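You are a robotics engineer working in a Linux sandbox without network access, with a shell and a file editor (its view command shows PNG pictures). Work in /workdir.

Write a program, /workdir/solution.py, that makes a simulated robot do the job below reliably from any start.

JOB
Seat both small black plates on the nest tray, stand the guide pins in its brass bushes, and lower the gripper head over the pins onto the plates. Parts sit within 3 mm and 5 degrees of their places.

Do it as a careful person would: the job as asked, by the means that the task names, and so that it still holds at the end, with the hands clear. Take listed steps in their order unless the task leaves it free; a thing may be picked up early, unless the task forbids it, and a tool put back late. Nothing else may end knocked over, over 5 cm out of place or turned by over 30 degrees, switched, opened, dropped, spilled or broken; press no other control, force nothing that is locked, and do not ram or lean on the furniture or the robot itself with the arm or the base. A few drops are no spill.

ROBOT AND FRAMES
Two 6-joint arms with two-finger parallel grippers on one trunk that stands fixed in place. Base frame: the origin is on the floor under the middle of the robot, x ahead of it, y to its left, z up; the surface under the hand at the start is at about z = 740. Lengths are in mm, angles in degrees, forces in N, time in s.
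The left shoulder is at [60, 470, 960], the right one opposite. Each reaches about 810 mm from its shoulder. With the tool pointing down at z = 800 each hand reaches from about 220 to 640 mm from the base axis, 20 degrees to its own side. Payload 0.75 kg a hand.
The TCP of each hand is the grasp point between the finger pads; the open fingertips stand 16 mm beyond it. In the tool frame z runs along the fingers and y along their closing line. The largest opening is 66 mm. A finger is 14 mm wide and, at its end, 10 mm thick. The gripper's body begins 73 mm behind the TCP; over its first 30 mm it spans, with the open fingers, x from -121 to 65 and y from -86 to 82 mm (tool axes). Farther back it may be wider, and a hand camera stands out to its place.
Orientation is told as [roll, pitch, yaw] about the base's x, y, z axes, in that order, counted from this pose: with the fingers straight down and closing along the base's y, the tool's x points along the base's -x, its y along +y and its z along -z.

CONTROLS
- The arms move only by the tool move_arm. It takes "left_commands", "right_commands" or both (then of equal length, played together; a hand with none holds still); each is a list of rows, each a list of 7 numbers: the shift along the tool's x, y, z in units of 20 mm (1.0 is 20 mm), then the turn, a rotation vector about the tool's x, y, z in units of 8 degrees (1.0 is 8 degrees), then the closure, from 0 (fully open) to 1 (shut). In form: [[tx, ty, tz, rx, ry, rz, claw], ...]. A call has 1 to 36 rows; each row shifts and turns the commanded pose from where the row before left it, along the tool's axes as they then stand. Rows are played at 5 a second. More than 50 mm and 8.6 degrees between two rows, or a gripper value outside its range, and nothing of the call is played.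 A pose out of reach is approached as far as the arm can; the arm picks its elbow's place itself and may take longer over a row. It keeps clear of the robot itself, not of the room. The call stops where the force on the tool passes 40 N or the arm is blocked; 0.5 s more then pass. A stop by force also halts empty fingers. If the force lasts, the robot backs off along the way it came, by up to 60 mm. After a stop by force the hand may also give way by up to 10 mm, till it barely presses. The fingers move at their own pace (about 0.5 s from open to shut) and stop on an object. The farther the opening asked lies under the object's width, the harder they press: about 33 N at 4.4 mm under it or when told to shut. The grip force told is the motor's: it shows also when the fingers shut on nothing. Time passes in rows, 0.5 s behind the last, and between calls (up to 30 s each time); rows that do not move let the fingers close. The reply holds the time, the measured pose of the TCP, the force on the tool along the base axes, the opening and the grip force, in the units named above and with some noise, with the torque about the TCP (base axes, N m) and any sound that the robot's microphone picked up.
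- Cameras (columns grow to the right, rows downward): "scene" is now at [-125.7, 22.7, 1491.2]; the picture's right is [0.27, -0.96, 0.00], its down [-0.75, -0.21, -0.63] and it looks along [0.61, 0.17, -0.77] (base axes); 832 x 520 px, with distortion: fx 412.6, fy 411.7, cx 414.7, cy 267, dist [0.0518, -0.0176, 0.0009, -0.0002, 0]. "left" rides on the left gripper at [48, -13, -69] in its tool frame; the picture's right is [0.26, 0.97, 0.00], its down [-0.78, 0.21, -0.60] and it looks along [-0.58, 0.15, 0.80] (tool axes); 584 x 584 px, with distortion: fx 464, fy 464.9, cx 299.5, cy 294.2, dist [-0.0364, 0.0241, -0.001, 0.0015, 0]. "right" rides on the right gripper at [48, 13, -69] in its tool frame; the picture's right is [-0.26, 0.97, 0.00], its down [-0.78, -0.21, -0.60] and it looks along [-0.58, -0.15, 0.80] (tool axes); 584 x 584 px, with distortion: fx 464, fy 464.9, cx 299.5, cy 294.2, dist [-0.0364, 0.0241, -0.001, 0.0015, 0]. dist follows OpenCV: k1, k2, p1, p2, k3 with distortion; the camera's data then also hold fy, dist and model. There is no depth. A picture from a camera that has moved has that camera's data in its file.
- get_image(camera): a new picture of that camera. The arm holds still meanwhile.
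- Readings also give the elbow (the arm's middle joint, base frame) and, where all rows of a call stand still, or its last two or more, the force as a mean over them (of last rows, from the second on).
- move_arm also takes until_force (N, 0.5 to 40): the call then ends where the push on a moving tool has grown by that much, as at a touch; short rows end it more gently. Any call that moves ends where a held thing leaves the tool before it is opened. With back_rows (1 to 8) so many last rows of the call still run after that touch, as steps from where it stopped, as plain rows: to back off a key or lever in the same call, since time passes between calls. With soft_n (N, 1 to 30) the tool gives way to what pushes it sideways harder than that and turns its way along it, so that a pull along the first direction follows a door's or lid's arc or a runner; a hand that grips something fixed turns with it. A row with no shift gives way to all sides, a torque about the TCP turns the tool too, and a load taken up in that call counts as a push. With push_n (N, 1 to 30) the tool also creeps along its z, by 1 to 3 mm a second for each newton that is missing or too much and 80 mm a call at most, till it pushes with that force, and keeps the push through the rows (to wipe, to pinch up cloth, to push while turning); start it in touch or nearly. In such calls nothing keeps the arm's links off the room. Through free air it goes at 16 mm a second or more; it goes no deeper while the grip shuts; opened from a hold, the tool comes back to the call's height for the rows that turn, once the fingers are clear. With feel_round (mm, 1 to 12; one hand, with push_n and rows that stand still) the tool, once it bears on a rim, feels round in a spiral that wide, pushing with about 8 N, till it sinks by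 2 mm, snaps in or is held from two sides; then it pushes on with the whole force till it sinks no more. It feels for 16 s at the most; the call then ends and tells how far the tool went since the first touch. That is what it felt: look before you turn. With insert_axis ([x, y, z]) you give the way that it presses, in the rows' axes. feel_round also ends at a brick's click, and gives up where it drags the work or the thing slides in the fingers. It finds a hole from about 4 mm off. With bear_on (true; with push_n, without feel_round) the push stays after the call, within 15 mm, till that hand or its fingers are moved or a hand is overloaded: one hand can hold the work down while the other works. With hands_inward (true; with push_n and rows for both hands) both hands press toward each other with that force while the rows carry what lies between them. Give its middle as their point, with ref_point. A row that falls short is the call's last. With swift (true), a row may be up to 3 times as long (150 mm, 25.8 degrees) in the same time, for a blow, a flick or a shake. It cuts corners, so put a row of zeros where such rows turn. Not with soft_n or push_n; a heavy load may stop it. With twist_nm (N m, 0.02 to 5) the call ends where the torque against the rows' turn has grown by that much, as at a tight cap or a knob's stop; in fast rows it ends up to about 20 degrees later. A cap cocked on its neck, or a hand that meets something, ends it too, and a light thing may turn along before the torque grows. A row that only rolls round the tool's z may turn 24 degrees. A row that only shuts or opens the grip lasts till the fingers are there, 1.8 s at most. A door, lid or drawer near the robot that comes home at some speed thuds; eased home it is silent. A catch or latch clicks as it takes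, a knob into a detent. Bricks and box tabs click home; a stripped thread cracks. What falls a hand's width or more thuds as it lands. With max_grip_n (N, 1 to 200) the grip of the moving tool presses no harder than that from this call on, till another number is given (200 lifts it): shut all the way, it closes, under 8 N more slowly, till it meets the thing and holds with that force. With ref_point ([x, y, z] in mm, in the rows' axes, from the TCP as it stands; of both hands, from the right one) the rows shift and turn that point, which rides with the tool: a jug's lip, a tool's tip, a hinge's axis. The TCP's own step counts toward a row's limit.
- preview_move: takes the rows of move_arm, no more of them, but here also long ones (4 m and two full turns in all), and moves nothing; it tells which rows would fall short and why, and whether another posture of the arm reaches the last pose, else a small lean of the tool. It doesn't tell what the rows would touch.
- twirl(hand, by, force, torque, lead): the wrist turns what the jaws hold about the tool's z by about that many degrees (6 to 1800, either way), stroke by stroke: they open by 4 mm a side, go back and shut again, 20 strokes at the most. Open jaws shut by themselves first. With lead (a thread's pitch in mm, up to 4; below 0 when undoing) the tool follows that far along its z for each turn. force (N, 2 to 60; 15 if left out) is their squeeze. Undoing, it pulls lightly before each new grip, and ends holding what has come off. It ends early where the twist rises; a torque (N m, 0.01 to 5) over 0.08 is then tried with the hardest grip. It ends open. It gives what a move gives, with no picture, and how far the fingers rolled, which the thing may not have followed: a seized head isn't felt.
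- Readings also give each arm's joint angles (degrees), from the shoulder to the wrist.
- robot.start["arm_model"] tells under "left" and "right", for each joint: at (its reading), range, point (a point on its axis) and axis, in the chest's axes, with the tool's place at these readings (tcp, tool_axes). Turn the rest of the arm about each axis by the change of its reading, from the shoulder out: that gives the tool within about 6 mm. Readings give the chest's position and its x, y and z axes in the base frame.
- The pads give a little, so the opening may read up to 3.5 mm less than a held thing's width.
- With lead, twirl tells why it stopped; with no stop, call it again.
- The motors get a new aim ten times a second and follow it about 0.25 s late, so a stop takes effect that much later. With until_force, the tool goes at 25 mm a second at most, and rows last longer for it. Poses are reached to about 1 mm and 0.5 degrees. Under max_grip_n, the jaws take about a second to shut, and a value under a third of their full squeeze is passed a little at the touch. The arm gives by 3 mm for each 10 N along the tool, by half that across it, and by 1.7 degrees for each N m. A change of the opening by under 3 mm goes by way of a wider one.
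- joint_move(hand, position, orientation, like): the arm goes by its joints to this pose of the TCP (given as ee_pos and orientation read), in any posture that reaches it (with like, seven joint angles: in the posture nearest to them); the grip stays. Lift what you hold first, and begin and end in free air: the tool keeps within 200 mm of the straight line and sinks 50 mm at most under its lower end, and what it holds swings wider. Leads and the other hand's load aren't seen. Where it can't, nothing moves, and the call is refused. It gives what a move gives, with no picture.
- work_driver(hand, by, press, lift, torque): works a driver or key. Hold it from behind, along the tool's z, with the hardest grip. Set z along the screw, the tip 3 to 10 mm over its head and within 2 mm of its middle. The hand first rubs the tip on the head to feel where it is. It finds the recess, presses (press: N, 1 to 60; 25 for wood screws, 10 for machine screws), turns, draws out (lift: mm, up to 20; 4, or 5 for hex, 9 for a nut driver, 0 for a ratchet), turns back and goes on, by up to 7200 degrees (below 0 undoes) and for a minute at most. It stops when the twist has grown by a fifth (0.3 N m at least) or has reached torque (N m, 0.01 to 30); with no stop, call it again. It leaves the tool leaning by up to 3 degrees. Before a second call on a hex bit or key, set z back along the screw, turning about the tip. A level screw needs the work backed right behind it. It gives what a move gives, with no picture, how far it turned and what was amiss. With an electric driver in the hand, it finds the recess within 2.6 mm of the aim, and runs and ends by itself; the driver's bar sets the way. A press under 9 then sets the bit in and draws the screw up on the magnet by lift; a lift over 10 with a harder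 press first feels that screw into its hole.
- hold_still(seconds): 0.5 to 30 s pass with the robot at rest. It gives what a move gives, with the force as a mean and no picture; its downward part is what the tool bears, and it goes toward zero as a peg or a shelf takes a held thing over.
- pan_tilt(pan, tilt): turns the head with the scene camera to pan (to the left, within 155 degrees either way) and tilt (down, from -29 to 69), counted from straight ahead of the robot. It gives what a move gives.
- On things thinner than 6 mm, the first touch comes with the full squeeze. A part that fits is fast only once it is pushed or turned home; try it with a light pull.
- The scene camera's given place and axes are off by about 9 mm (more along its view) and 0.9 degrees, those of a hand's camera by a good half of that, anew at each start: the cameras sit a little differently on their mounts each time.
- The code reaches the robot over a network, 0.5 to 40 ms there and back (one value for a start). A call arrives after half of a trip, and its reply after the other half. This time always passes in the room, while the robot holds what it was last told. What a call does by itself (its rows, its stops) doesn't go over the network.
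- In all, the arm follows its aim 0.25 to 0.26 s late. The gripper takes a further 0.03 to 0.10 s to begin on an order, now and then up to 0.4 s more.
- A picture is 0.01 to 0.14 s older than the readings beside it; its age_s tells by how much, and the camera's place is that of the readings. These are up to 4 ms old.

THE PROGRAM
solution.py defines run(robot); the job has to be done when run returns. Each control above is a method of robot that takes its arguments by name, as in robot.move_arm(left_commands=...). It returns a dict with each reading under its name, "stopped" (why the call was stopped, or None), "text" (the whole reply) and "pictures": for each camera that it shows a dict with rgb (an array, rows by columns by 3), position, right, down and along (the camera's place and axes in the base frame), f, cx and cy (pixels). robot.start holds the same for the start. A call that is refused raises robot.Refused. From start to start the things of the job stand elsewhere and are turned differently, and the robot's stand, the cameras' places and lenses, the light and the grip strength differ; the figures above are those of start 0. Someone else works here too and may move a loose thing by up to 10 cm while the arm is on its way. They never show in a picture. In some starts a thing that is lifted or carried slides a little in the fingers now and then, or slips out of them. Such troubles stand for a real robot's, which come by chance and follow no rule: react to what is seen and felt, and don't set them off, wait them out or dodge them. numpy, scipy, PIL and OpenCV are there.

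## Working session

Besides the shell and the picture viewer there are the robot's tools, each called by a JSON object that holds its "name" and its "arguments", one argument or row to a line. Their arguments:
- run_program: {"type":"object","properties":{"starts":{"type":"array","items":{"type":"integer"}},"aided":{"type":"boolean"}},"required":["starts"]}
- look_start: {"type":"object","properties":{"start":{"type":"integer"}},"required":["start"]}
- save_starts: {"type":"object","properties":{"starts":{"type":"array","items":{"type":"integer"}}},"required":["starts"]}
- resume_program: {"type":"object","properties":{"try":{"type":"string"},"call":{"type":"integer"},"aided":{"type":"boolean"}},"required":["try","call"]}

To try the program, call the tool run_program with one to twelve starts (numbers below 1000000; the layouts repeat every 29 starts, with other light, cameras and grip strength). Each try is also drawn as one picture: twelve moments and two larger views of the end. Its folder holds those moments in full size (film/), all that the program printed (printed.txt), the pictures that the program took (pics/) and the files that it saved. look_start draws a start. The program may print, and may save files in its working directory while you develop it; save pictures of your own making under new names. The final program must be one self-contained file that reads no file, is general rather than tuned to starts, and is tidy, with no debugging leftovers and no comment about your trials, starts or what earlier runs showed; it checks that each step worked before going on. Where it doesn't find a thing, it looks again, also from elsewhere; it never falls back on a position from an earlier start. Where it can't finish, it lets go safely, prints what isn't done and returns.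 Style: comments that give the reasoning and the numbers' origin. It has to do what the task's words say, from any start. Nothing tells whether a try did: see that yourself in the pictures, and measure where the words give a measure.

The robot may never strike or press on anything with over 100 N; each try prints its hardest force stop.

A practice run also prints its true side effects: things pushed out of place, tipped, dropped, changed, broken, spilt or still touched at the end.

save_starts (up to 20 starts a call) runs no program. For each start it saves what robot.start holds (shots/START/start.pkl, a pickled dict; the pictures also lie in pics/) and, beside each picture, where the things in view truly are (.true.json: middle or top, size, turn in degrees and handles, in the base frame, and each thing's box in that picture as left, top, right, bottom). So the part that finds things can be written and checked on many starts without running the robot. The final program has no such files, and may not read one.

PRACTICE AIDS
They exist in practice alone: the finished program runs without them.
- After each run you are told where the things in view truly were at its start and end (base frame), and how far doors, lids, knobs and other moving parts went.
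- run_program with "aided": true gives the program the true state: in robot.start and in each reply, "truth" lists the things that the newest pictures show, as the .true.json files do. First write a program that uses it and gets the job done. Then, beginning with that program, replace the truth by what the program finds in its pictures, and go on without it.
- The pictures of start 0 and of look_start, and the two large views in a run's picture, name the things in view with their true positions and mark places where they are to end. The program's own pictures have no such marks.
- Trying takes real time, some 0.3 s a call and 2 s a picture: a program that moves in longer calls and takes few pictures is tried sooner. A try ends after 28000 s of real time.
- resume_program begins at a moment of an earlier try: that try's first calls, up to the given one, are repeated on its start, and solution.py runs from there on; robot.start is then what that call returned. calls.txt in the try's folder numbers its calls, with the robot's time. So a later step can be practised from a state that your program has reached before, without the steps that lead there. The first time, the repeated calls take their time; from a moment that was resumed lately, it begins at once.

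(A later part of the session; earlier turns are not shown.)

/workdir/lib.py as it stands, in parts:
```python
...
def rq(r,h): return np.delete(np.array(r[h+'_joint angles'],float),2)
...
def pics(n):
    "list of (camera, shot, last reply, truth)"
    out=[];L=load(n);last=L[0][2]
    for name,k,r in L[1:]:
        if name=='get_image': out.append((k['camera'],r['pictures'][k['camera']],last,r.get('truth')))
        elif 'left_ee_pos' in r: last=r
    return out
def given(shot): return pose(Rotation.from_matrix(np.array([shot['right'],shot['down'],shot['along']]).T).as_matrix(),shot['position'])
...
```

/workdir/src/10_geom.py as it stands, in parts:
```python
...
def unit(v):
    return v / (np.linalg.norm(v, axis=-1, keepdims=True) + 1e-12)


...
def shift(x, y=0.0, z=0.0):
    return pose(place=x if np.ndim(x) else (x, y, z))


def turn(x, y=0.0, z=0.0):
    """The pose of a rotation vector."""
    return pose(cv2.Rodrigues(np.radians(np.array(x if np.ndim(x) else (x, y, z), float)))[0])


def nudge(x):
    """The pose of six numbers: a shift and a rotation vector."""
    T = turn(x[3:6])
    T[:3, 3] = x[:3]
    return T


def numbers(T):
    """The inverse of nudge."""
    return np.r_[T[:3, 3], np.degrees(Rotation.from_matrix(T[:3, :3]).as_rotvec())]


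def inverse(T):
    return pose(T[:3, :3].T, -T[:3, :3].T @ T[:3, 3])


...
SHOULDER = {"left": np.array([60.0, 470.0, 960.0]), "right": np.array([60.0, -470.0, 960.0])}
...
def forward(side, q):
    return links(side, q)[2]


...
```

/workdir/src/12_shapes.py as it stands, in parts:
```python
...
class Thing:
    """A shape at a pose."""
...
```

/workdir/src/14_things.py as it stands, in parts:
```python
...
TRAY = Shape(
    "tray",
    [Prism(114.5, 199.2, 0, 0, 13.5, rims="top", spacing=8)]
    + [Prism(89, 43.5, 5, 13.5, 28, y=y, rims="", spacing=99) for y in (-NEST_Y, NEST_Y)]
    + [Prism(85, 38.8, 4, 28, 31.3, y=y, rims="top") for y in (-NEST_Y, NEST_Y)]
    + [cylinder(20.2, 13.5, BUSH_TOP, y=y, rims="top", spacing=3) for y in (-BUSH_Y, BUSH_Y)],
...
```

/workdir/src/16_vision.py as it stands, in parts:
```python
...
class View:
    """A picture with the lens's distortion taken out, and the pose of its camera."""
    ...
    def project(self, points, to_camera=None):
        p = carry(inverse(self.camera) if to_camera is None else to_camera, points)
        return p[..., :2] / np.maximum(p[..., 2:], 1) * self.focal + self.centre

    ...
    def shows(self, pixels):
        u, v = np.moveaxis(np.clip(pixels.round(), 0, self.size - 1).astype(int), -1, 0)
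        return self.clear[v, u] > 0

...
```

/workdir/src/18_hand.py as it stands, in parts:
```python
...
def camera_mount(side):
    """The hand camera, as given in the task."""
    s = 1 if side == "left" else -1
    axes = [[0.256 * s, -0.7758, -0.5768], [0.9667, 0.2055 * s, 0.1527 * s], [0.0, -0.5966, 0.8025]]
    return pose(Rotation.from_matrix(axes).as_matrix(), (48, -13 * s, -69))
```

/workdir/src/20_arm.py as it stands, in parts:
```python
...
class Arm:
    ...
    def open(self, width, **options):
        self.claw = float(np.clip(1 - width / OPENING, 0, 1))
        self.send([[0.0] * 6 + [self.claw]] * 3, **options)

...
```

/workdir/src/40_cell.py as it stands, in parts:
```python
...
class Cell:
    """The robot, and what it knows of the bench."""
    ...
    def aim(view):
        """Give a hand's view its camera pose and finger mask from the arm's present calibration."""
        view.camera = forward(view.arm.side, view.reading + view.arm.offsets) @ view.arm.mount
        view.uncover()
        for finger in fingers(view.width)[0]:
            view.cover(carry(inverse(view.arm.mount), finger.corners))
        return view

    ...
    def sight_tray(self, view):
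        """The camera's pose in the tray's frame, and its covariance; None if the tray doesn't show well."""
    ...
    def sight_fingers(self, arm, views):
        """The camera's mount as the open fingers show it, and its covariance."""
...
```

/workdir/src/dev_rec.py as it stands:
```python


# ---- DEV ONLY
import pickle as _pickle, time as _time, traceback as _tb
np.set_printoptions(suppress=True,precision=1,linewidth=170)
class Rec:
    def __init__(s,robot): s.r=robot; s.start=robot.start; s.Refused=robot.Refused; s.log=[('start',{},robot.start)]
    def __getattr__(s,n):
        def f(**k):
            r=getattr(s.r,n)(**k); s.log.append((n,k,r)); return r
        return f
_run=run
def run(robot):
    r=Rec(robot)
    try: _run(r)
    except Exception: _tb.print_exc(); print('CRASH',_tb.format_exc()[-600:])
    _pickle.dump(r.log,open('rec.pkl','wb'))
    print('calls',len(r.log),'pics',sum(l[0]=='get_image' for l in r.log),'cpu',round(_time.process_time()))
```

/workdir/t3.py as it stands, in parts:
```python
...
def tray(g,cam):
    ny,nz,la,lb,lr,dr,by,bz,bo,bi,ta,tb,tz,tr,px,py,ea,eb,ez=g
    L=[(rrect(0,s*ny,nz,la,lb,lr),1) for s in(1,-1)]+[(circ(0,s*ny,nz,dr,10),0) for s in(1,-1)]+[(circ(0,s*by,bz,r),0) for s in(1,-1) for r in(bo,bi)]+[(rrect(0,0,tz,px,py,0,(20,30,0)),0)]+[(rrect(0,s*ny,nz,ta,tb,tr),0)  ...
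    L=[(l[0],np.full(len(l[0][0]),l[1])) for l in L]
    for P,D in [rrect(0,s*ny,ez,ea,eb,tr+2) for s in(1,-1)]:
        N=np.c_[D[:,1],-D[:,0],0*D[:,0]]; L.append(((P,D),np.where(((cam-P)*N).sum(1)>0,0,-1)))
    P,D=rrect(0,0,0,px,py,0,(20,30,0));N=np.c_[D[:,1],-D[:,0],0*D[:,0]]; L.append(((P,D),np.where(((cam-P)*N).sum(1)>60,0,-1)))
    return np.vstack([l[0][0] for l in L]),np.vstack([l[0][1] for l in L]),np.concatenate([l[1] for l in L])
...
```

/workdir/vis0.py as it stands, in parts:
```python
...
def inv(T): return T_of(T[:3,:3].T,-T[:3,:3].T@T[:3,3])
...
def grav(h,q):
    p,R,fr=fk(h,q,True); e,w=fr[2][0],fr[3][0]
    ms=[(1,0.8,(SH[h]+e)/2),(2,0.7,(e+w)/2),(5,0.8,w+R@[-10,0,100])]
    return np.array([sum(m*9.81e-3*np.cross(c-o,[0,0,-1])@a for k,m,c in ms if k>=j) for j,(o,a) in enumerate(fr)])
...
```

```bash
cd /workdir
cat >> lib.py <<'E'
import os
def rundir(n):
    n=str(n); return glob.glob('/workdir/runs/%03d_start%s'%(int(n.split('.')[0]),n.split('.')[1] if '.' in n else '*'))[0]
def load(n): return pickle.load(open(rundir(n)+'/rec.pkl','rb'))
class Fake:
    def __init__(s,start): s.start=start
def survey(n,cal=None):
    "cell with the run's calibration, its hand views, truth"
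    L=load(n); cell=Cell(Fake(L[0][2])); tp,A=cal or pickle.load(open(rundir(n)+'/cal.pkl','rb')); cell.tray=Thing(TRAY,tp); V=[]; tr={}
    for s,a in cell.arms.items(): a.offsets,a.mount=A[s]
    for t in L[0][2].get('truth',[]): tr[(t['name'],tuple(t['centre']))]=t
    for cam,shot,r,truth in pics(n):
        for t in truth or []: tr[(t['name'],tuple(t['centre']))]=t
        if cam=='scene': cell.scene=View(shot,given(shot)); continue
        v=View(shot,np.eye(4)); v.arm=cell.arms[cam]; v.reading=rq(r,cam); v.width=r[cam+'_gripper_width']; V.append(cell.aim(v))
    return cell,V,list(tr.values())
SETS=['12.0']+['13.%d'%s for s in(1,9,10,12,13,20,23,24,26)]
E
cat > t18.py <<'E'
from lib import *
import time
D={}
for n in SETS:
    cell,V,tr=survey(n); c=[t['centre'] for t in tr if t['name']=='nest tray'][0]; S=[]; t=time.time()
    for v in V:
        if v.shows(v.project(cell.tray.middle+np.array([[0,50,0],[0,-50,0]]))).all():
            s=cell.sight_tray(v)
            if s: S.append((v.arm.side,v.reading,*s))
    M={s:cell.sight_fingers(a,[v for v in V if v.arm is a]) for s,a in cell.arms.items()}
    D[n]=(c,S,M); print(n,sum(s[0]=='left' for s in S),sum(s[0]=='right' for s in S),round(time.time()-t),[numbers(inverse(a.mount)@M[s][0]) for s,a in cell.arms.items()])
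pickle.dump(D,open('sight.pkl','wb'))
E
python t18.py
```

```text
12.0 7 7 7 [array([-0.5 , -0.28, -0.05, -0.29,  0.07,  0.01]), array([ 0.08, -0.49, -0.04, -0.19, -0.08, -0.02])]
13.1 8 6 7 [array([-0.37, -0.25,  0.09, -0.27,  0.09,  0.01]), array([-0.02, -0.38, -0.06, -0.25, -0.03,  0.03])]
13.9 8 6 7 [array([-0.11, -0.16,  0.05, -0.35, -0.07, -0.04]), array([-0.21, -0.63, -0.11, -0.28, -0.11,  0.01])]
13.10 8 7 7 [array([-0.14, -0.33, -0.1 , -0.31,  0.01, -0.04]), array([-0.13, -0.48, -0.15, -0.42,  0.02,  0.  ])]
13.12 7 6 6 [array([-0.26, -0.38,  0.1 , -0.43,  0.08, -0.04]), array([-0.48, -0.48,  0.04, -0.45, -0.17, -0.01])]
13.13 7 6 7 [array([-0.31, -0.58, -0.13, -0.24,  0.05, -0.03]), array([-0.37, -0.58,  0.16, -0.51, -0.17, -0.  ])]
13.20 8 6 8 [array([-0.03, -0.32, -0.12, -0.33, -0.01, -0.02]), array([-0.1 , -0.46,  0.16, -0.32, -0.02,  0.03])]
13.23 6 7 5 [array([ 0.29, -0.39,  0.06, -0.3 ,  0.12,  0.03]), array([ 0.04, -0.37,  0.1 , -0.24,  0.02,  0.04])]
13.24 8 5 7 [array([ 0.17, -0.35, -0.23, -0.23,  0.1 ,  0.02]), array([-0.32, -0.68, -0.07, -0.34, -0.26,  0.01])]
13.26 8 6 7 [array([-0.02, -0.4 , -0.14, -0.25,  0.03, -0.01]), array([-0.18, -0.48,  0.09, -0.26,  0.07,  0.02])]
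```

```bash
cd /workdir; cat > t19.py <<'E'
from lib import *
import vis0
D=pickle.load(open('sight.pkl','rb'))
noise=np.diag([.4,.4,.4,.08,.08,.08])**2
def solve(c,S,M,side,feat,sig,free=False,fing=True):
    S=[s for s in S if s[0]==side]; F=[feat(side,s[1]) for s in S]; W=[np.linalg.inv(np.linalg.cholesky(s[3]+noise)) for s in S]
    sp=np.r_[[20,20,.7,1] if free else [.3,.3,.4,.05],2,2,2,2,2,2,3,3,7,.4,.4,.4,sig]
    def raw(x):
        t=shift(c[0]+x[0],c[1]+x[1],740+x[2])@turn(0,0,x[3]); m=camera_mount(side)@nudge(x[10:16])
        return [numbers(inverse(t@s[2])@forward(side,s[1]+x[4:10]+f@x[16:])@m) for s,f in zip(S,F)]
    def res(x):
        r=[w@e for w,e in zip(W,raw(x))]+[x/sp]
        if fing: r.append(np.linalg.solve(np.linalg.cholesky(M[side][1]+noise),numbers(inverse(M[side][0]@nudge([.15,.42,0,.31,0,0]))@camera_mount(side)@nudge(x[10:16]))))
        return np.concatenate(r)
    o=least_squares(res,0*sp,x_scale=sp,method='lm'); return o,np.array(raw(o.x))
none=lambda s,q:np.zeros((6,0))
def flex(s,q): g=vis0.grav(s,q); return np.diag(g)[:,[1,2,4]]
def gain(s,q): return np.diag(np.radians(q-[50,25,80,0,70,0]))
def sines(s,q): return np.c_[np.diag(np.sin(np.radians(q))),np.diag(np.cos(np.radians(q)))]
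if __name__=='__main__':
  for name,f,sig,free in(('free',none,[],True),('true',none,[],False),('flex',flex,[.5,.5,2],False),('gain',gain,[1]*6,False)):
    C=[];X=[];R=[]
    for n,(c,S,M) in D.items():
        for side in SHOULDER:
            o,r=solve(c,S,M,side,f,sig,free); C.append(2*o.cost); X.append(o.x); R+=list(r)
    X=np.array(X); print(name,'chi2',np.round(C).astype(int),'\n rms',np.sqrt(np.mean(np.square(R),0)),'\n mean',X.mean(0),'\n sd',X.std(0))
E
python t19.py
```

```text
free chi2 [  65   60   29   26   23   19   18   39   29   35   25   39   25   20   26 1005   57   15   23   13] 
 rms [0.82 2.44 1.44 0.4  0.16 0.15] 
 mean [-1.1  -0.07 -0.03 -0.    0.07 -0.07  0.13  0.04 -0.09  0.32 -0.74  1.19  1.18 -0.24 -0.04  0.06] 
 sd [6.43 2.88 0.35 0.2  0.59 0.31 0.5  2.27 2.   2.27 2.69 2.84 6.98 0.34 0.34 0.33]
true chi2 [  80   93   47   28   81   27   60   69   50   69   50   70  200   50   93 1193   98   49   34   57] 
 rms [1.65 2.68 1.64 0.43 0.28 0.2 ] 
 mean [-0.08  0.    0.02  0.02 -0.03 -0.04  0.07  0.04 -0.08  0.18 -0.67  1.09  1.31 -0.24 -0.03  0.06] 
 sd [0.52 0.45 0.18 0.09 1.02 0.51 0.68 2.28 2.02 2.39 2.75 2.7  6.95 0.34 0.32 0.33]
flex chi2 [ 59  74  43  27  72  26  38  56  44  64  42  66 173  45  64 609  87  39  28  35] 
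 rms [1.56 2.54 1.44 0.4  0.26 0.15] 
 mean [-0.07  0.02  0.01  0.02 -0.03  0.21 -1.01  0.03 -0.02  0.19 -0.66  1.08  1.28 -0.24 -0.02  0.07 -0.03  0.29 -0.18] 
 sd [0.4  0.26 0.22 0.08 1.05 1.22 3.45 2.33 1.81 2.41 2.76 2.73 6.97 0.31 0.31 0.33 0.12 1.01 1.23]
gain chi2 [ 56  74  41  25  52  25  28  54  38  67  36  63 138  40  46 650  85  36  28  30] 
 rms [1.56 2.53 1.49 0.41 0.26 0.14] 
 mean [-0.03  0.01  0.01  0.02 -0.05 -0.    0.05  0.03 -0.01  0.18 -0.66  1.14  1.24 -0.26 -0.03  0.07  0.03  0.    0.18  0.02  0.    0.01] 
 sd [0.34 0.18 0.23 0.08 1.04 0.54 0.79 2.32 1.88 2.4  2.73 2.81 6.98 0.35 0.31 0.33 0.22 0.53 0.71 0.21 0.13 0.04]
```

```bash
cd /workdir; cat > t20.py <<'E'
from t19 import *
for n,(c,S,M) in D.items():
    out=n
    for side in SHOULDER:
        o,r=solve(c,S,M,side,none,[],True); u=unit((np.array(c)-SHOULDER[side])[:2]); sd=np.sqrt(np.diag(np.linalg.inv(o.jac.T@o.jac)))
        tang=np.degrees((o.x[1]*u[0]-o.x[0]*u[1])/np.linalg.norm((np.array(c)-SHOULDER[side])[:2]))
        out+='  %s rad %.1f yaw-tang %.2f z %.1f off %s'%(side[0],o.x[:2]@u,o.x[3]-tang,o.x[2],o.x[5:7].round(1))
        if o.cost>100: print(r)
    print(out)
E
python t20.py; python - <<'E'
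from lib import *
for n in('13.20','13.24'):
    L=load(n); print(L[0][2]['chest position'],L[0][2]['chest axes'],[ (j['point'],j['axis']) for j in L[0][2]['arm_model']['left']['joints'][:1]] if 'joints' in L[0][2]['arm_model']['left'] else L[0][2]['arm_model']['left'].keys())
    E=np.array([np.array(r[s+'_ee_pos'])-forward(s,rq(r,s))[:3,3] for _,_,r in L if 'left_ee_pos' in r for s in('left',)]); print(E.mean(0),E.std(0))
E
```

```text
12.0  l rad 2.8 yaw-tang 0.42 z 0.5 off [-0.  -0.5]  r rad 3.7 yaw-tang 0.46 z -0.5 off [-0.3 -0. ]
13.1  l rad 0.9 yaw-tang 0.61 z -0.0 off [-0.4  0.2]  r rad 0.0 yaw-tang 0.28 z -0.4 off [0.1 0.3]
13.9  l rad -4.4 yaw-tang 0.63 z -0.4 off [0.2 0.1]  r rad -0.3 yaw-tang -0.49 z -0.1 off [-0.4  0.4]
13.10  l rad 3.5 yaw-tang -0.33 z -0.0 off [ 0.4 -0.7]  r rad 3.2 yaw-tang 0.51 z -0.1 off [-0.  -0.1]
13.12  l rad 2.5 yaw-tang -0.49 z -0.1 off [0.1 0.1]  r rad -2.1 yaw-tang -0.96 z -0.1 off [-0.4  0.1]
13.13  l rad -2.9 yaw-tang 0.51 z 0.1 off [ 0.3 -0.2]  r rad -1.7 yaw-tang -1.15 z -0.0 off [-0.4 -0.1]
13.20  l rad -6.4 yaw-tang 1.38 z 0.1 off [ 0.4 -0.2]  r rad 3.7 yaw-tang 0.67 z -0.2 off [-0.1  0.3]
[[  2.61  -0.94  -1.9    0.04  -0.42   0.21]
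 [ -1.36   2.62   0.75  -0.31   0.15   0.13]
 [ -2.34   1.17  -0.2   -0.48   0.04   0.22]
 [ -0.44 -10.22   5.93   1.01   0.45   1.31]
 [  1.08  -2.17  -1.67  -0.54  -0.36  -0.29]
 [ -0.2   -2.8   -0.58  -0.67  -0.18  -0.39]
 [ -1.93  -1.21   0.23  -0.47   0.59   0.06]]
13.23  l rad -5.7 yaw-tang 0.09 z -0.5 off [0.  0.4]  r rad -1.1 yaw-tang 1.53 z 0.9 off [-0.4  1.7]
13.24  l rad -2.6 yaw-tang -0.75 z 0.7 off [ 0.3 -0.2]  r rad -3.5 yaw-tang -0.81 z -0.1 off [-0.8  0.9]
13.26  l rad 1.7 yaw-tang 0.22 z 0.1 off [0. 0.]  r rad -4.5 yaw-tang -0.80 z -0.3 off [0.1 0.1]
[0.1, -0.1, 959.1] [[1.0, 0.0, 0.0], [0.0, 1.0, 0.0], [0.0, 0.0, 1.0]] dict_keys(['at', 'range', 'point', 'axis', 'slides', 'tcp', 'tool_axes'])
[-0.26  0.14 -0.09] [0.76 0.62 0.47]
[0.9, 0.2, 960.0] [[1.0, 0.0, 0.0], [0.0, 1.0, 0.0], [0.0, 0.0, 1.0]] dict_keys(['at', 'range', 'point', 'axis', 'slides', 'tcp', 'tool_axes'])
[-0.19  0.29 -0.08] [0.55 0.42 0.52]
```

```bash
cd /workdir && ls && wc -l src/*.py && cat build.sh
```

```text
T5.pkl
T5b.pkl
__pycache__
base.py
build.sh
cal8.pkl
crop.py
dev.py
exp_band.py
exp_data.py
exp_fine.py
exp_noise.py
exp_survey.py
grid.py
kin.py
lib.py
mont.py
pics
pv.py
runs
shots
show.py
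sight.pkl
solution.py
src
start0
t1.py
t10.py
t11.py
t12.py
t13.py
t14.py
t15.py
t16.py
t17.py
t18.py
t19.py
t2.py
t20.py
t3.py
t4.py
t5.py
t6.py
t7.py
t8.py
t9.py
truth.pkl
v
vis0.py
  130 src/10_geom.py
  128 src/12_shapes.py
   13 src/14_things.py
  207 src/16_vision.py
   46 src/18_hand.py
  128 src/20_arm.py
   77 src/30_room.py
  178 src/40_cell.py
   18 src/dev_rec.py
  925 total
#!/bin/bash
# build.sh [extra files]  -> solution.py with dev tail
cat src/[0-9]*.py "$@" src/dev_rec.py > solution.py
```

```bash
cd /workdir && cat src/10_geom.py src/12_shapes.py src/14_things.py
```

```text
import copy
import itertools

import cv2
import numpy as np
from scipy.optimize import least_squares
from scipy.spatial import ConvexHull
from scipy.spatial.transform import Rotation

TABLE = 740.0  # height of the bench top, from the task
UP = np.array([0.0, 0.0, 1.0])


class GiveUp(Exception):
    """A step can't be finished."""


# ---------------------------------------------------------------- poses (4x4, mm and degrees)

def unit(v):
    return v / (np.linalg.norm(v, axis=-1, keepdims=True) + 1e-12)


def pose(rotation=np.eye(3), place=(0, 0, 0)):
    T = np.eye(4)
    T[:3, :3], T[:3, 3] = rotation, place
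    return T


def shift(x, y=0.0, z=0.0):
    return pose(place=x if np.ndim(x) else (x, y, z))


def turn(x, y=0.0, z=0.0):
    """The pose of a rotation vector."""
    return pose(cv2.Rodrigues(np.radians(np.array(x if np.ndim(x) else (x, y, z), float)))[0])


def nudge(x):
    """The pose of six numbers: a shift and a rotation vector."""
    T = turn(x[3:6])
    T[:3, 3] = x[:3]
    return T


def numbers(T):
    """The inverse of nudge."""
    return np.r_[T[:3, 3], np.degrees(Rotation.from_matrix(T[:3, :3]).as_rotvec())]


def inverse(T):
    return pose(T[:3, :3].T, -T[:3, :3].T @ T[:3, 3])


def carry(T, points):
    return np.asarray(points, float) @ T[:3, :3].T + T[:3, 3]


def angle(a, b):
    return float(np.degrees(np.arccos(np.clip(unit(a) @ unit(b), -1, 1))))


def heading(v):
    return float(np.degrees(np.arctan2(v[1], v[0])))


def gap(A, B):
    """Distance and angle between two poses."""
    d = numbers(inverse(A) @ B)
    return np.linalg.norm(d[:3]), np.linalg.norm(d[3:])


def aimed(T, axis):
    """T turned the shortest way, about its origin, so that its z runs along axis."""
    return pose(turn(unit(np.cross(T[:3, 2], axis)) * angle(T[:3, 2], axis))[:3, :3] @ T[:3, :3], T[:3, 3])


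def tool_axes(azimuth, lean=0.0, roll=0.0):
    """Fingers down, then leaning toward azimuth; the hand camera is on the trailing side."""
    return turn(0, 0, azimuth) @ turn(0, -lean, 0) @ turn(roll, 0, 0) @ turn(0, 180, 0)


# ---------------------------------------------------------------- the arms' kinematics
# Lengths and joint ranges are those of robot.start["arm_model"]. The arms mirror each other,
# so the three joints that turn about a link's own axis count the other way on the left.

SHOULDER = {"left": np.array([60.0, 470.0, 960.0]), "right": np.array([60.0, -470.0, 960.0])}
SENSE = {"left": np.array([-1, 1, 1, -1, 1, -1]), "right": np.ones(6)}
UPPER_ARM, FOREARM, HAND = np.array([60.0, 0.0, 300.0]), 300.0, 199.7
# The ranges less a margin. The elbow is straight at 11 degrees and the wrist at 0: near these
# a small step of the tool takes a large one of the joints.
JOINT_MIN = np.array([-170, -100, 22, -120, 14, -170])
JOINT_MAX = np.array([170, 68, 168, 120, 122, 170])


def about_z(a):
    return np.array([[np.cos(a), -np.sin(a), 0], [np.sin(a), np.cos(a), 0], [0, 0, 1]])


def about_y(a):
    return np.array([[np.cos(a), 0, np.sin(a)], [0, 1, 0], [-np.sin(a), 0, np.cos(a)]])


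def links(side, q):
    """Elbow, wrist and tool pose at the joint angles q."""
    a = np.radians(q) * SENSE[side]
    R = about_z(a[0]) @ about_y(a[1])
    elbow = SHOULDER[side] + R @ UPPER_ARM
    R = R @ about_y(a[2])
    wrist = elbow + FOREARM * R[:, 2]
    R = R @ about_z(a[3]) @ about_y(a[4]) @ about_z(a[5])
    return elbow, wrist, pose(R, wrist + HAND * R[:, 2])


def forward(side, q):
    return links(side, q)[2]


def joints(side, T):
    """The joint angles, elbow up, for a tool pose; None beyond the arm's length."""
    w = T[:3, 3] - HAND * T[:3, 2] - SHOULDER[side]
    d, upper, kink = np.linalg.norm(w), np.linalg.norm(UPPER_ARM), np.arctan2(UPPER_ARM[0], UPPER_ARM[2])
    if not 50 < d < upper + FOREARM:
        return None
    waist = np.arctan2(w[1], w[0])
    shoulder = np.arccos(w[2] / d) - np.arccos((upper ** 2 + d ** 2 - FOREARM ** 2) / (2 * upper * d)) - kink
    elbow = np.pi + kink - np.arccos((upper ** 2 + FOREARM ** 2 - d ** 2) / (2 * upper * FOREARM))
    M = (about_z(waist) @ about_y(shoulder + elbow)).T @ T[:3, :3]
    wrist = np.arctan2(M[1, 2], M[0, 2]), np.arccos(np.clip(M[2, 2], -1, 1)), np.arctan2(M[2, 1], -M[2, 0])
    return np.degrees([waist, shoulder, elbow, *wrist]) * SENSE[side]


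# ---------------------------------------------------------------- shapes

class Solid:
    """A convex body. Its planes tell what lies inside it and what it hides."""
    rims = ()

    def __init__(self, corners):
        self.corners = np.array(corners, float)
        self.planes = np.unique(ConvexHull(self.corners).equations.round(5), axis=0)

    def uprights(self, eye):
        return np.zeros((0, 3))

    def hides(self, eye, points, margin):
        """Whether the body, grown by margin, stands between the eye and each point."""
        at_eye = self.planes[:, :3] @ eye + self.planes[:, 3] - margin
        rate = (points - eye) @ self.planes[:, :3].T + 1e-9
        crossing = -at_eye / rate
        enters = np.where(rate < 0, crossing, 0).max(1)
        return enters < np.where(rate > 0, crossing, 1).min(1, initial=1)


def outline(length, width, radius, spacing):
    """Points round a rectangle with rounded corners, and the direction of the line at each."""
    points, tangents = [], []
    for quarter in range(4):
        a, b = np.array((length, width)[::-1 if quarter % 2 else 1]) / 2
        count = int(np.ceil(2 * (b - radius) / spacing))
        side = [(a, ((i + 0.5) / count * 2 - 1) * (b - radius), np.pi / 2) for i in range(count)]
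        count = max(int(np.ceil(radius * np.pi / 2 / spacing)), 3) if radius else 0
        arc = [(a - radius * (1 - np.cos(w)), b - radius * (1 - np.sin(w)), w + np.pi / 2)
               for w in (np.arange(count) + 0.5) / max(count, 1) * np.pi / 2]
        R = about_z(quarter * np.pi / 2)
        points += [R @ (x, y, 0) for x, y, _ in side + arc]
        tangents += [R @ (np.cos(w), np.sin(w), 0) for _, _, w in side + arc]
    return np.array(points), np.array(tangents)


class Prism(Solid):
    """An upright box, rounded box or cylinder. rims says which of its bottom and top edges show."""

    def __init__(self, length, width, radius, bottom, top, x=0.0, y=0.0, rims="bottom top", spacing=5.0):
        self.radius = radius
        self.axes = np.array([(x + sx * (length / 2 - radius), y + sy * (width / 2 - radius), 0)
                              for sx, sy in ((1, 1), (-1, 1), (-1, -1), (1, -1))])
        arcs = [(axis, np.radians(90 * i + w)) for i, axis in enumerate(self.axes) for w in (0, 30, 60, 90)]
        super().__init__(np.unique([axis + (radius * np.cos(w), radius * np.sin(w), z)
                                    for axis, w in arcs for z in (bottom, top)], axis=0))
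        points, tangents = outline(length, width, radius, spacing)
        self.rims = [(points + (x, y, z), tangents) for name, z in (("bottom", bottom), ("top", top)) if name in rims]
        count = int((top - bottom) / spacing + 0.3)
        self.heights = bottom + (np.arange(count) + 0.5) / max(count, 1) * (top - bottom)

    def uprights(self, eye):
        """Points on the upright edges: sharp corners, or where the line of sight grazes round ones."""
        feet = list(self.axes) if not self.radius else []
        for quarter, axis in enumerate(self.axes if self.radius else []):
            away = (eye - axis)[:2]
            spread = np.degrees(np.arccos(min(self.radius / (np.linalg.norm(away) + 1e-6), 1)))
            for w in (heading(away) + spread, heading(away) - spread):
                if w % 360 // 90 == quarter:
                    feet.append(axis + about_z(np.radians(w)) @ (self.radius, 0, 0))
        return np.array([foot + UP * z for foot in feet for z in self.heights]).reshape(-1, 3)


def cylinder(diameter, bottom, top, x=0.0, y=0.0, **options):
    return Prism(diameter, diameter, diameter / 2, bottom, top, x, y, **options)


def mark(length, width, radius, z, x=0.0, y=0.0):
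    """A level outline on a surface: a bore's mouth, a change of colour or a drawn line."""
    points, tangents = outline(length, width, radius, 5.0)
    return points + (x, y, z), tangents


def segment(a, b, count):
    a, b = np.array(a, float), np.array(b, float)
    return np.linspace(a, b, count + 2)[1:-1], np.tile(unit(b - a), (count, 1))


def lattice(low, high, spacing):
    """Points that fill a box."""
    steps = [np.linspace(a, b, int(np.ceil(abs(b - a) / spacing)) + 1) for a, b in zip(low, high)]
    return np.array(list(itertools.product(*steps)))


class Shape:
    """A thing as prisms, with further edges (marks) and thin dark lines on it."""

    def __init__(self, name, solids, marks=(), lines=()):
        self.name, self.solids = name, solids
        curves = [rim for solid in solids for rim in solid.rims] + list(marks) + list(lines)
        self.points, self.tangents = (np.vstack(part) for part in zip(*curves))
        self.is_line = np.arange(len(self.points)) >= len(self.points) - sum(len(p) for p, _ in lines)
        self.corners = np.vstack([solid.corners for solid in solids])
        self.middle = (self.corners.min(0) + self.corners.max(0)) / 2

    def hides(self, eye, points, margin):
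        return np.any([solid.hides(eye, points, margin) for solid in self.solids], axis=0)

    def edges(self, eye):
        """The edge points that can be seen from eye, their directions, and which are on lines."""
        uprights = np.vstack([solid.uprights(eye) for solid in self.solids])
        points = np.vstack([self.points, uprights])
        tangents = np.vstack([self.tangents, np.tile(UP, (len(uprights), 1))])
        seen = ~self.hides(eye, points, -0.25)
        return points[seen], tangents[seen], np.r_[self.is_line, np.zeros(len(uprights), bool)][seen]


class Thing:
    """A shape at a pose."""

    def __init__(self, shape, T, score=0.0):
        self.shape, self.pose, self.score = shape, T, score

    @property
    def middle(self):
        return carry(self.pose, self.shape.middle)

    @property
    def corners(self):
        return carry(self.pose, self.shape.corners)

    def hides(self, eye, points, margin):
        back = inverse(self.pose)
        return self.shape.hides(carry(back, eye), carry(back, points), margin)


# The things of the job, measured in pictures from several sides. Each stands on its z = 0.
NEST_Y, BUSH_Y, BUSH_TOP = 32.0, 84.0, 34.0
TRAY = Shape(
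    "tray",
    [Prism(114.5, 199.2, 0, 0, 13.5, rims="top", spacing=8)]
    + [Prism(89, 43.5, 5, 13.5, 28, y=y, rims="", spacing=99) for y in (-NEST_Y, NEST_Y)]
    + [Prism(85, 38.8, 4, 28, 31.3, y=y, rims="top") for y in (-NEST_Y, NEST_Y)]
    + [cylinder(20.2, 13.5, BUSH_TOP, y=y, rims="top", spacing=3) for y in (-BUSH_Y, BUSH_Y)],
    marks=[mark(5.8, 5.8, 2.9, 31.3, y=y) for y in (-NEST_Y, NEST_Y)]
    + [mark(13.6, 13.6, 6.8, BUSH_TOP, y=y) for y in (-BUSH_Y, BUSH_Y)],
    lines=[mark(75, 29, 3.5, 31.3, y=y) for y in (-NEST_Y, NEST_Y)])
```

```bash
cd /workdir && cat src/16_vision.py src/18_hand.py
```

```text
# ---------------------------------------------------------------- pictures

class View:
    """A picture with the lens's distortion taken out, and the pose of its camera."""

    def __init__(self, shot, camera):
        self.focal, self.centre = np.array([shot["f"], shot["fy"]]), np.array([shot["cx"], shot["cy"]])
        K = np.array([[shot["f"], 0, shot["cx"]], [0, shot["fy"], shot["cy"]], [0, 0, 1]])
        self.size = np.array(shot["rgb"].shape[1::-1])
        maps = cv2.initUndistortRectifyMap(K, np.array(shot["dist"], float), None, K, self.size, cv2.CV_32FC1)
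        self.rgb = cv2.remap(shot["rgb"], *maps, cv2.INTER_CUBIC, borderMode=cv2.BORDER_REPLICATE)
        self.smooth = cv2.GaussianBlur(self.rgb.astype("f4"), (0, 0), 0.7)
        self.camera = camera
        self.uncover()

    def uncover(self):
        self.clear = np.zeros(self.size[::-1], "u1")  # where the picture isn't covered by a hand
        self.clear[4:-4, 4:-4] = 1

    def cover(self, corners, margin=7):
        """Blank out a convex body, given by its corners in the camera's frame."""
        near = 4.0
        front, back = corners[corners[:, 2] >= near], corners[corners[:, 2] < near]
        cuts = [a + (b - a) * (a[2] - near) / (a[2] - b[2]) for a in front for b in back]
        if len(front):
            hull = cv2.convexHull(self.project(np.array([*front, *cuts]), np.eye(4)).round().astype("i4"))
            cv2.fillConvexPoly(self.clear, hull, 0)
            cv2.polylines(self.clear, [hull], True, 0, 2 * margin)

    def project(self, points, to_camera=None):
        p = carry(inverse(self.camera) if to_camera is None else to_camera, points)
        return p[..., :2] / np.maximum(p[..., 2:], 1) * self.focal + self.centre

    def rays(self, pixels):
        flat = (np.asarray(pixels, float) - self.centre) / self.focal
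        return np.concatenate([flat, np.ones_like(flat[..., :1])], -1) @ self.camera[:3, :3].T

    def shows(self, pixels):
        u, v = np.moveaxis(np.clip(pixels.round(), 0, self.size - 1).astype(int), -1, 0)
        return self.clear[v, u] > 0

    def colours(self, pixels):
        return cv2.remap(self.smooth, np.atleast_3d(pixels).astype("f4"), None, cv2.INTER_LINEAR)

    def seek(self, pixels, normals, is_line, reach):
        """For each pixel, how far along its normal the likeliest edge (or dark line) lies; NaN if none."""
        steps = np.arange(-reach - 2.5, reach + 2.6, 0.5)
        track = pixels[:, None] + normals[:, None] * steps[:, None]
        along = (normals[:, ::-1] * (-1, 1))[:, None]
        profile = sum(self.colours(track + k * along) for k in (-1, 0, 1)) / 3
        grey = profile.mean(2)
        contrast = np.linalg.norm(profile[:, 5:-3] - profile[:, 3:-5], axis=2)
        groove = np.minimum(grey[:, 8:], grey[:, :-8]) / 2 + (grey[:, 8:] + grey[:, :-8]) / 4 - grey[:, 4:-4]
        strength, steps = np.where(is_line[:, None], groove, contrast), steps[5:-5]
        before, at, after = strength[:, :-2], strength[:, 1:-1], strength[:, 2:]
        peak = (at >= before) & (at > after) & (at > FAINTEST_EDGE)
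        merit = np.where(peak, np.sqrt(np.abs(at)) * np.exp(-0.85 * (steps / reach) ** 2), 0)
        best = np.arange(len(pixels)), merit.argmax(1)
        between = (before - after)[best] / np.minimum((before - 2 * at + after)[best], -1e-6) / 4
        return np.where(merit.any(1), steps[best[1]] + between, np.nan)

    def match(self, shape, to_camera, reach, others=()):
        """A shape's edge points in sight, their pixels and normals, and the offsets to the edges seen."""
        points, tangents, is_line = shape.edges(inverse(to_camera)[:3, 3])
        pixels = self.project(points, to_camera)
        seen = self.shows(pixels)
        for other in others:
            seen &= ~other.hides(self.camera[:3, 3], carry(self.camera @ to_camera, points), 0.0)
        points, pixels = points[seen], pixels[seen]
        normals = unit(self.project(points + 0.1 * tangents[seen], to_camera) - pixels)[:, ::-1] * (1, -1)
        offsets = self.seek(pixels, normals, is_line[seen], reach) if seen.any() else np.zeros(0)
        return points, pixels, normals, offsets


FAINTEST_EDGE = 4.0  # grey levels over a pixel; the cameras' grain stays under this once smoothed


def fit(shape, views, placed, spread, reaches, others=()):
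    """Pull a shape's edges onto those in the views.

    placed(x) gives the shape's pose in each camera for the numbers x, which are expected to be
    zero within spread. Edges are sought within each of the reaches (pixels) in turn, and stray
    ones lose their weight. Returns x and its covariance.
    """
    x, prior = np.zeros(len(spread)), np.diag(1 / np.array(spread, float) ** 2)
    for reach in reaches:
        poses = [placed(x + 1e-3 * e) for e in np.eye(len(x))]
        slopes, misses = [], []
        for i, (view, T) in enumerate(zip(views, placed(x))):
            points, pixels, normals, offsets = view.match(shape, T, reach, others)
            found = np.isfinite(offsets)
            moved = np.array([view.project(points[found], p[i]) for p in poses]) - pixels[found]
            slopes.append((moved * normals[found]).sum(2).T / 1e-3)
            misses.append(offsets[found])
        J, miss, step = np.vstack(slopes), np.concatenate(misses), np.zeros(len(x))
        for width in reach * np.array([0.6, 0.6, 0.35, 0.25, 0.25]):
            weight = 1 / (1 + ((J @ step - miss) / width) ** 2) ** 2
            information = J.T @ (J * weight[:, None]) + prior
            step = np.linalg.solve(information, J.T @ (weight * miss) - prior @ x)
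        x = x + step
    return x, np.linalg.inv(information)


def agreement(thing, views, others=(), within=1.0):
    """The share of a thing's edge points in sight that lie on an edge in the views, and their number."""
    offsets = np.concatenate([view.match(thing.shape, inverse(view.camera) @ thing.pose, 2.0, others)[3]
                              for view in views] + [np.zeros(0)])
    return float((np.abs(offsets) < within).sum() / (len(offsets) + 5)), len(offsets)


def refine(thing, views, reaches=(6, 4, 2.5, 1.5), spread=(8, 8, 8, 8, 8, 8), others=()):
    """The thing at the pose near its own that fits the views best."""
    pivot = shift(thing.middle)

    def moved(x):
        return pivot @ nudge(x) @ inverse(pivot) @ thing.pose

    x, _ = fit(thing.shape, views, lambda x: [inverse(view.camera) @ moved(x) for view in views],
               spread, reaches, others)
    found = Thing(thing.shape, moved(x))
    found.score = agreement(found, views, others)[0]
    return found


def register(view, thing, reaches, spread, others=()):
    """Correct a view's camera pose by a thing whose pose is known. Returns the covariance."""
    x, covariance = fit(thing.shape, [view], lambda x: [inverse(view.camera @ nudge(x)) @ thing.pose],
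                        spread, reaches, others)
    view.camera = view.camera @ nudge(x)
    return covariance


class EdgeMap:
    """A grid over the bench: how well the views agree on a level edge, by direction, height and place.

    An edge in a picture may lie at any height along its line of sight, but only at its true
    height does it fall into the same cell from all sides.
    """
    CELL = np.array([3.0, 3.0, 4.0])
    DIRECTIONS = 16

    def __init__(self, views, low, high):
        self.low = np.array(low, float)
        self.count = np.ceil((high - self.low) / self.CELL).astype(int) + 1
        nx, ny, nz = self.count
        centres = self.low + self.CELL * np.moveaxis(np.mgrid[:nx:2, :ny:2, :nz], 0, -1)
        total, seen = np.zeros((self.DIRECTIONS, nx, ny, nz), "f4"), np.full((nx, ny, nz), 0.3, "f4")
        for view in views:
            total += self.edges(view)
            seen += view.shows(view.project(centres)).repeat(2, 0).repeat(2, 1)[:nx, :ny]
        # Print and clutter have edges in all directions; taking off the mean keeps them from fitting anything.
        total = (total - total.mean(0)) / seen
        self.grid = np.ascontiguousarray(np.moveaxis(100 * total, 3, 1)).astype("i2")

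    def edges(self, view):
        dx, dy = (cv2.Sobel(view.smooth, cv2.CV_32F, *order) for order in ((1, 0), (0, 1)))
        thin = cv2.Canny(dx.astype("i2"), dy.astype("i2"), 4 * FAINTEST_EDGE, 8 * FAINTEST_EDGE, L2gradient=True)
        v, u = np.nonzero(thin * view.clear)
        colour = (dx[v, u] ** 2 + dy[v, u] ** 2).argmax(1)
        pixels, tangents = np.c_[u, v], unit(np.c_[-dy[v, u, colour], dx[v, u, colour]])
        rays = view.rays(pixels)
        direction = self.direction(np.cross(np.cross(rays, view.rays(pixels + tangents)), UP))
        eye, heights = view.camera[:3, 3], self.low[2] + self.CELL[2] * np.arange(self.count[2])
        length = (heights[:, None] - eye[2]) / np.minimum(rays[:, 2], -1e-3)
        cells = np.round((eye + length[..., None] * rays - self.low) / self.CELL).astype(int)
        inside = ((cells >= 0) & (cells < self.count)).all(2) & (length > 0)
        hits = np.zeros((self.DIRECTIONS, *self.count), "u1")
        hits[(np.broadcast_to(direction, inside.shape)[inside], *cells[inside].T)] = 100
        flat = hits.reshape(-1, *self.count[1:])
        hits = np.maximum(flat, cv2.dilate(flat, np.ones((3, 3))) // 10 * 7).reshape(hits.shape)
        hits = np.maximum(hits, np.maximum(np.roll(hits, 1, 0), np.roll(hits, -1, 0)) // 10 * 7)
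        return hits * np.float32(0.01)

    def direction(self, tangents):
        half_turns = np.arctan2(tangents[:, 1], tangents[:, 0]) / np.pi
        return np.round(half_turns * self.DIRECTIONS).astype(int) % self.DIRECTIONS

    def search(self, shape, rests, count, yaws=(0, 180), apart=20.0):
        """The likeliest poses of a shape, best first. rests are its poses but for x, y and yaw."""
        size = np.linalg.norm(shape.corners - shape.middle, axis=1).max()
        pad, (nx, ny, nz) = int(size / self.CELL[0]) + 2, self.count
        grid = np.pad(self.grid, ((0, 0), (0, 0), (pad, pad), (pad, pad)))
        best, which, tried = np.zeros((nx, ny), "f4"), np.zeros((nx, ny), int), []
        for rest in rests:
            rest = shift(-carry(rest, shape.middle) * (1, 1, 0)) @ rest
            points, tangents, _ = shape.edges(carry(inverse(rest), (0, 0, 3000)))
            level = np.flatnonzero(np.abs(tangents @ rest[2, :3]) < 0.5)
            chosen = level[np.linspace(0, len(level) - 1, min(len(level), 30 + int(size / 2))).astype(int)]
            for yaw in np.arange(*yaws, np.degrees(2 * self.CELL[0] / size)):
                T = turn(0, 0, yaw) @ rest
                cells = np.round((carry(T, points[chosen]) - UP * self.low[2]) / self.CELL).astype(int)
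                total = np.zeros((nx, ny), "i2")
                for (x, y, z), d in zip(cells + (pad, pad, 0), self.direction(tangents[chosen] @ T[:3, :3].T)):
                    if 0 <= z < nz:
                        total += grid[d, z, x:x + nx, y:y + ny]
                total = total * np.float32(0.01 / len(chosen))
                which[total > best] = len(tried)
                np.maximum(best, total, out=best)
                tried.append(T)
        found = []
        while len(found) < count and best.max() > 0:
            x, y = map(int, np.unravel_index(best.argmax(), best.shape))
            found.append(Thing(shape, shift(*(self.low + self.CELL * (x, y, 0))[:2]) @ tried[which[x, y]], best[x, y]))
            cv2.circle(best, (y, x), int(apart / self.CELL[0]), 0, -1)
        return found


# ---------------------------------------------------------------- the hand, in the tool frame

OPENING = 66.0
FINGERTIP = 16.0
PAD_X = 3.7  # the middle of the fingertips lies this far toward the camera


def finger_section(z, width, side):
    """A finger's corners at one z. It is a wedge, measured in the hand cameras' pictures."""
    back = FINGERTIP - max(z, -40.0)
    return [(x, side * (width / 2 + y), z) for x in (-1.2 - 0.35 * back, 8.6 + 0.22 * back)
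            for y in (0.0, 1.9 + 0.45 * back)]


def fingers(width):
    """The two fingers, with the edges that stand out against the bench in the hand's own pictures."""
    solids, edges = [], []
    for side in (1, -1):
        solids.append(Solid([c for z in (FINGERTIP, -40, -73) for c in finger_section(z, width, side)]))
        y, z = width / 2 - 0.15, FINGERTIP - 0.15
        edges += [segment((8.6, side * y, z), (-1.2, side * y, z), 10),
                  segment((-1.2, side * y, z), (-11.7, side * (y + 3), z - 30), 25),
                  segment((8.6, side * (y + 1.9), z), (12.6, side * (y + 10.9), z - 20), 20)]
    return solids, Shape("fingers", [Solid(np.eye(4)[:, :3])], edges)


def finger_points(width):
    sections = np.array([finger_section(z, width, side) for side in (1, -1) for z in range(16, -73, -6)])
    return np.vstack([sections, (sections + np.roll(sections, 1, 1)) / 2, (sections + np.roll(sections, 2, 1)) / 2]
                     ).reshape(-1, 3)


# Within the spans that the task gives: the rail, the bracket on one side of it, the camera
# on the other, and the wrist behind them.
HAND_BOXES = [((-30, -86, -112), (30, 86, -73)), ((-121, -32, -130), (-30, 32, -73)),
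              ((30, -28, -100), (67, 28, -58)), ((-40, -40, -235), (40, 40, -112))]
HAND_POINTS = np.vstack([lattice(low, high, 18) for low, high in HAND_BOXES])


def camera_mount(side):
    """The hand camera, as given in the task."""
    s = 1 if side == "left" else -1
    axes = [[0.256 * s, -0.7758, -0.5768], [0.9667, 0.2055 * s, 0.1527 * s], [0.0, -0.5966, 0.8025]]
    return pose(Rotation.from_matrix(axes).as_matrix(), (48, -13 * s, -69))
```

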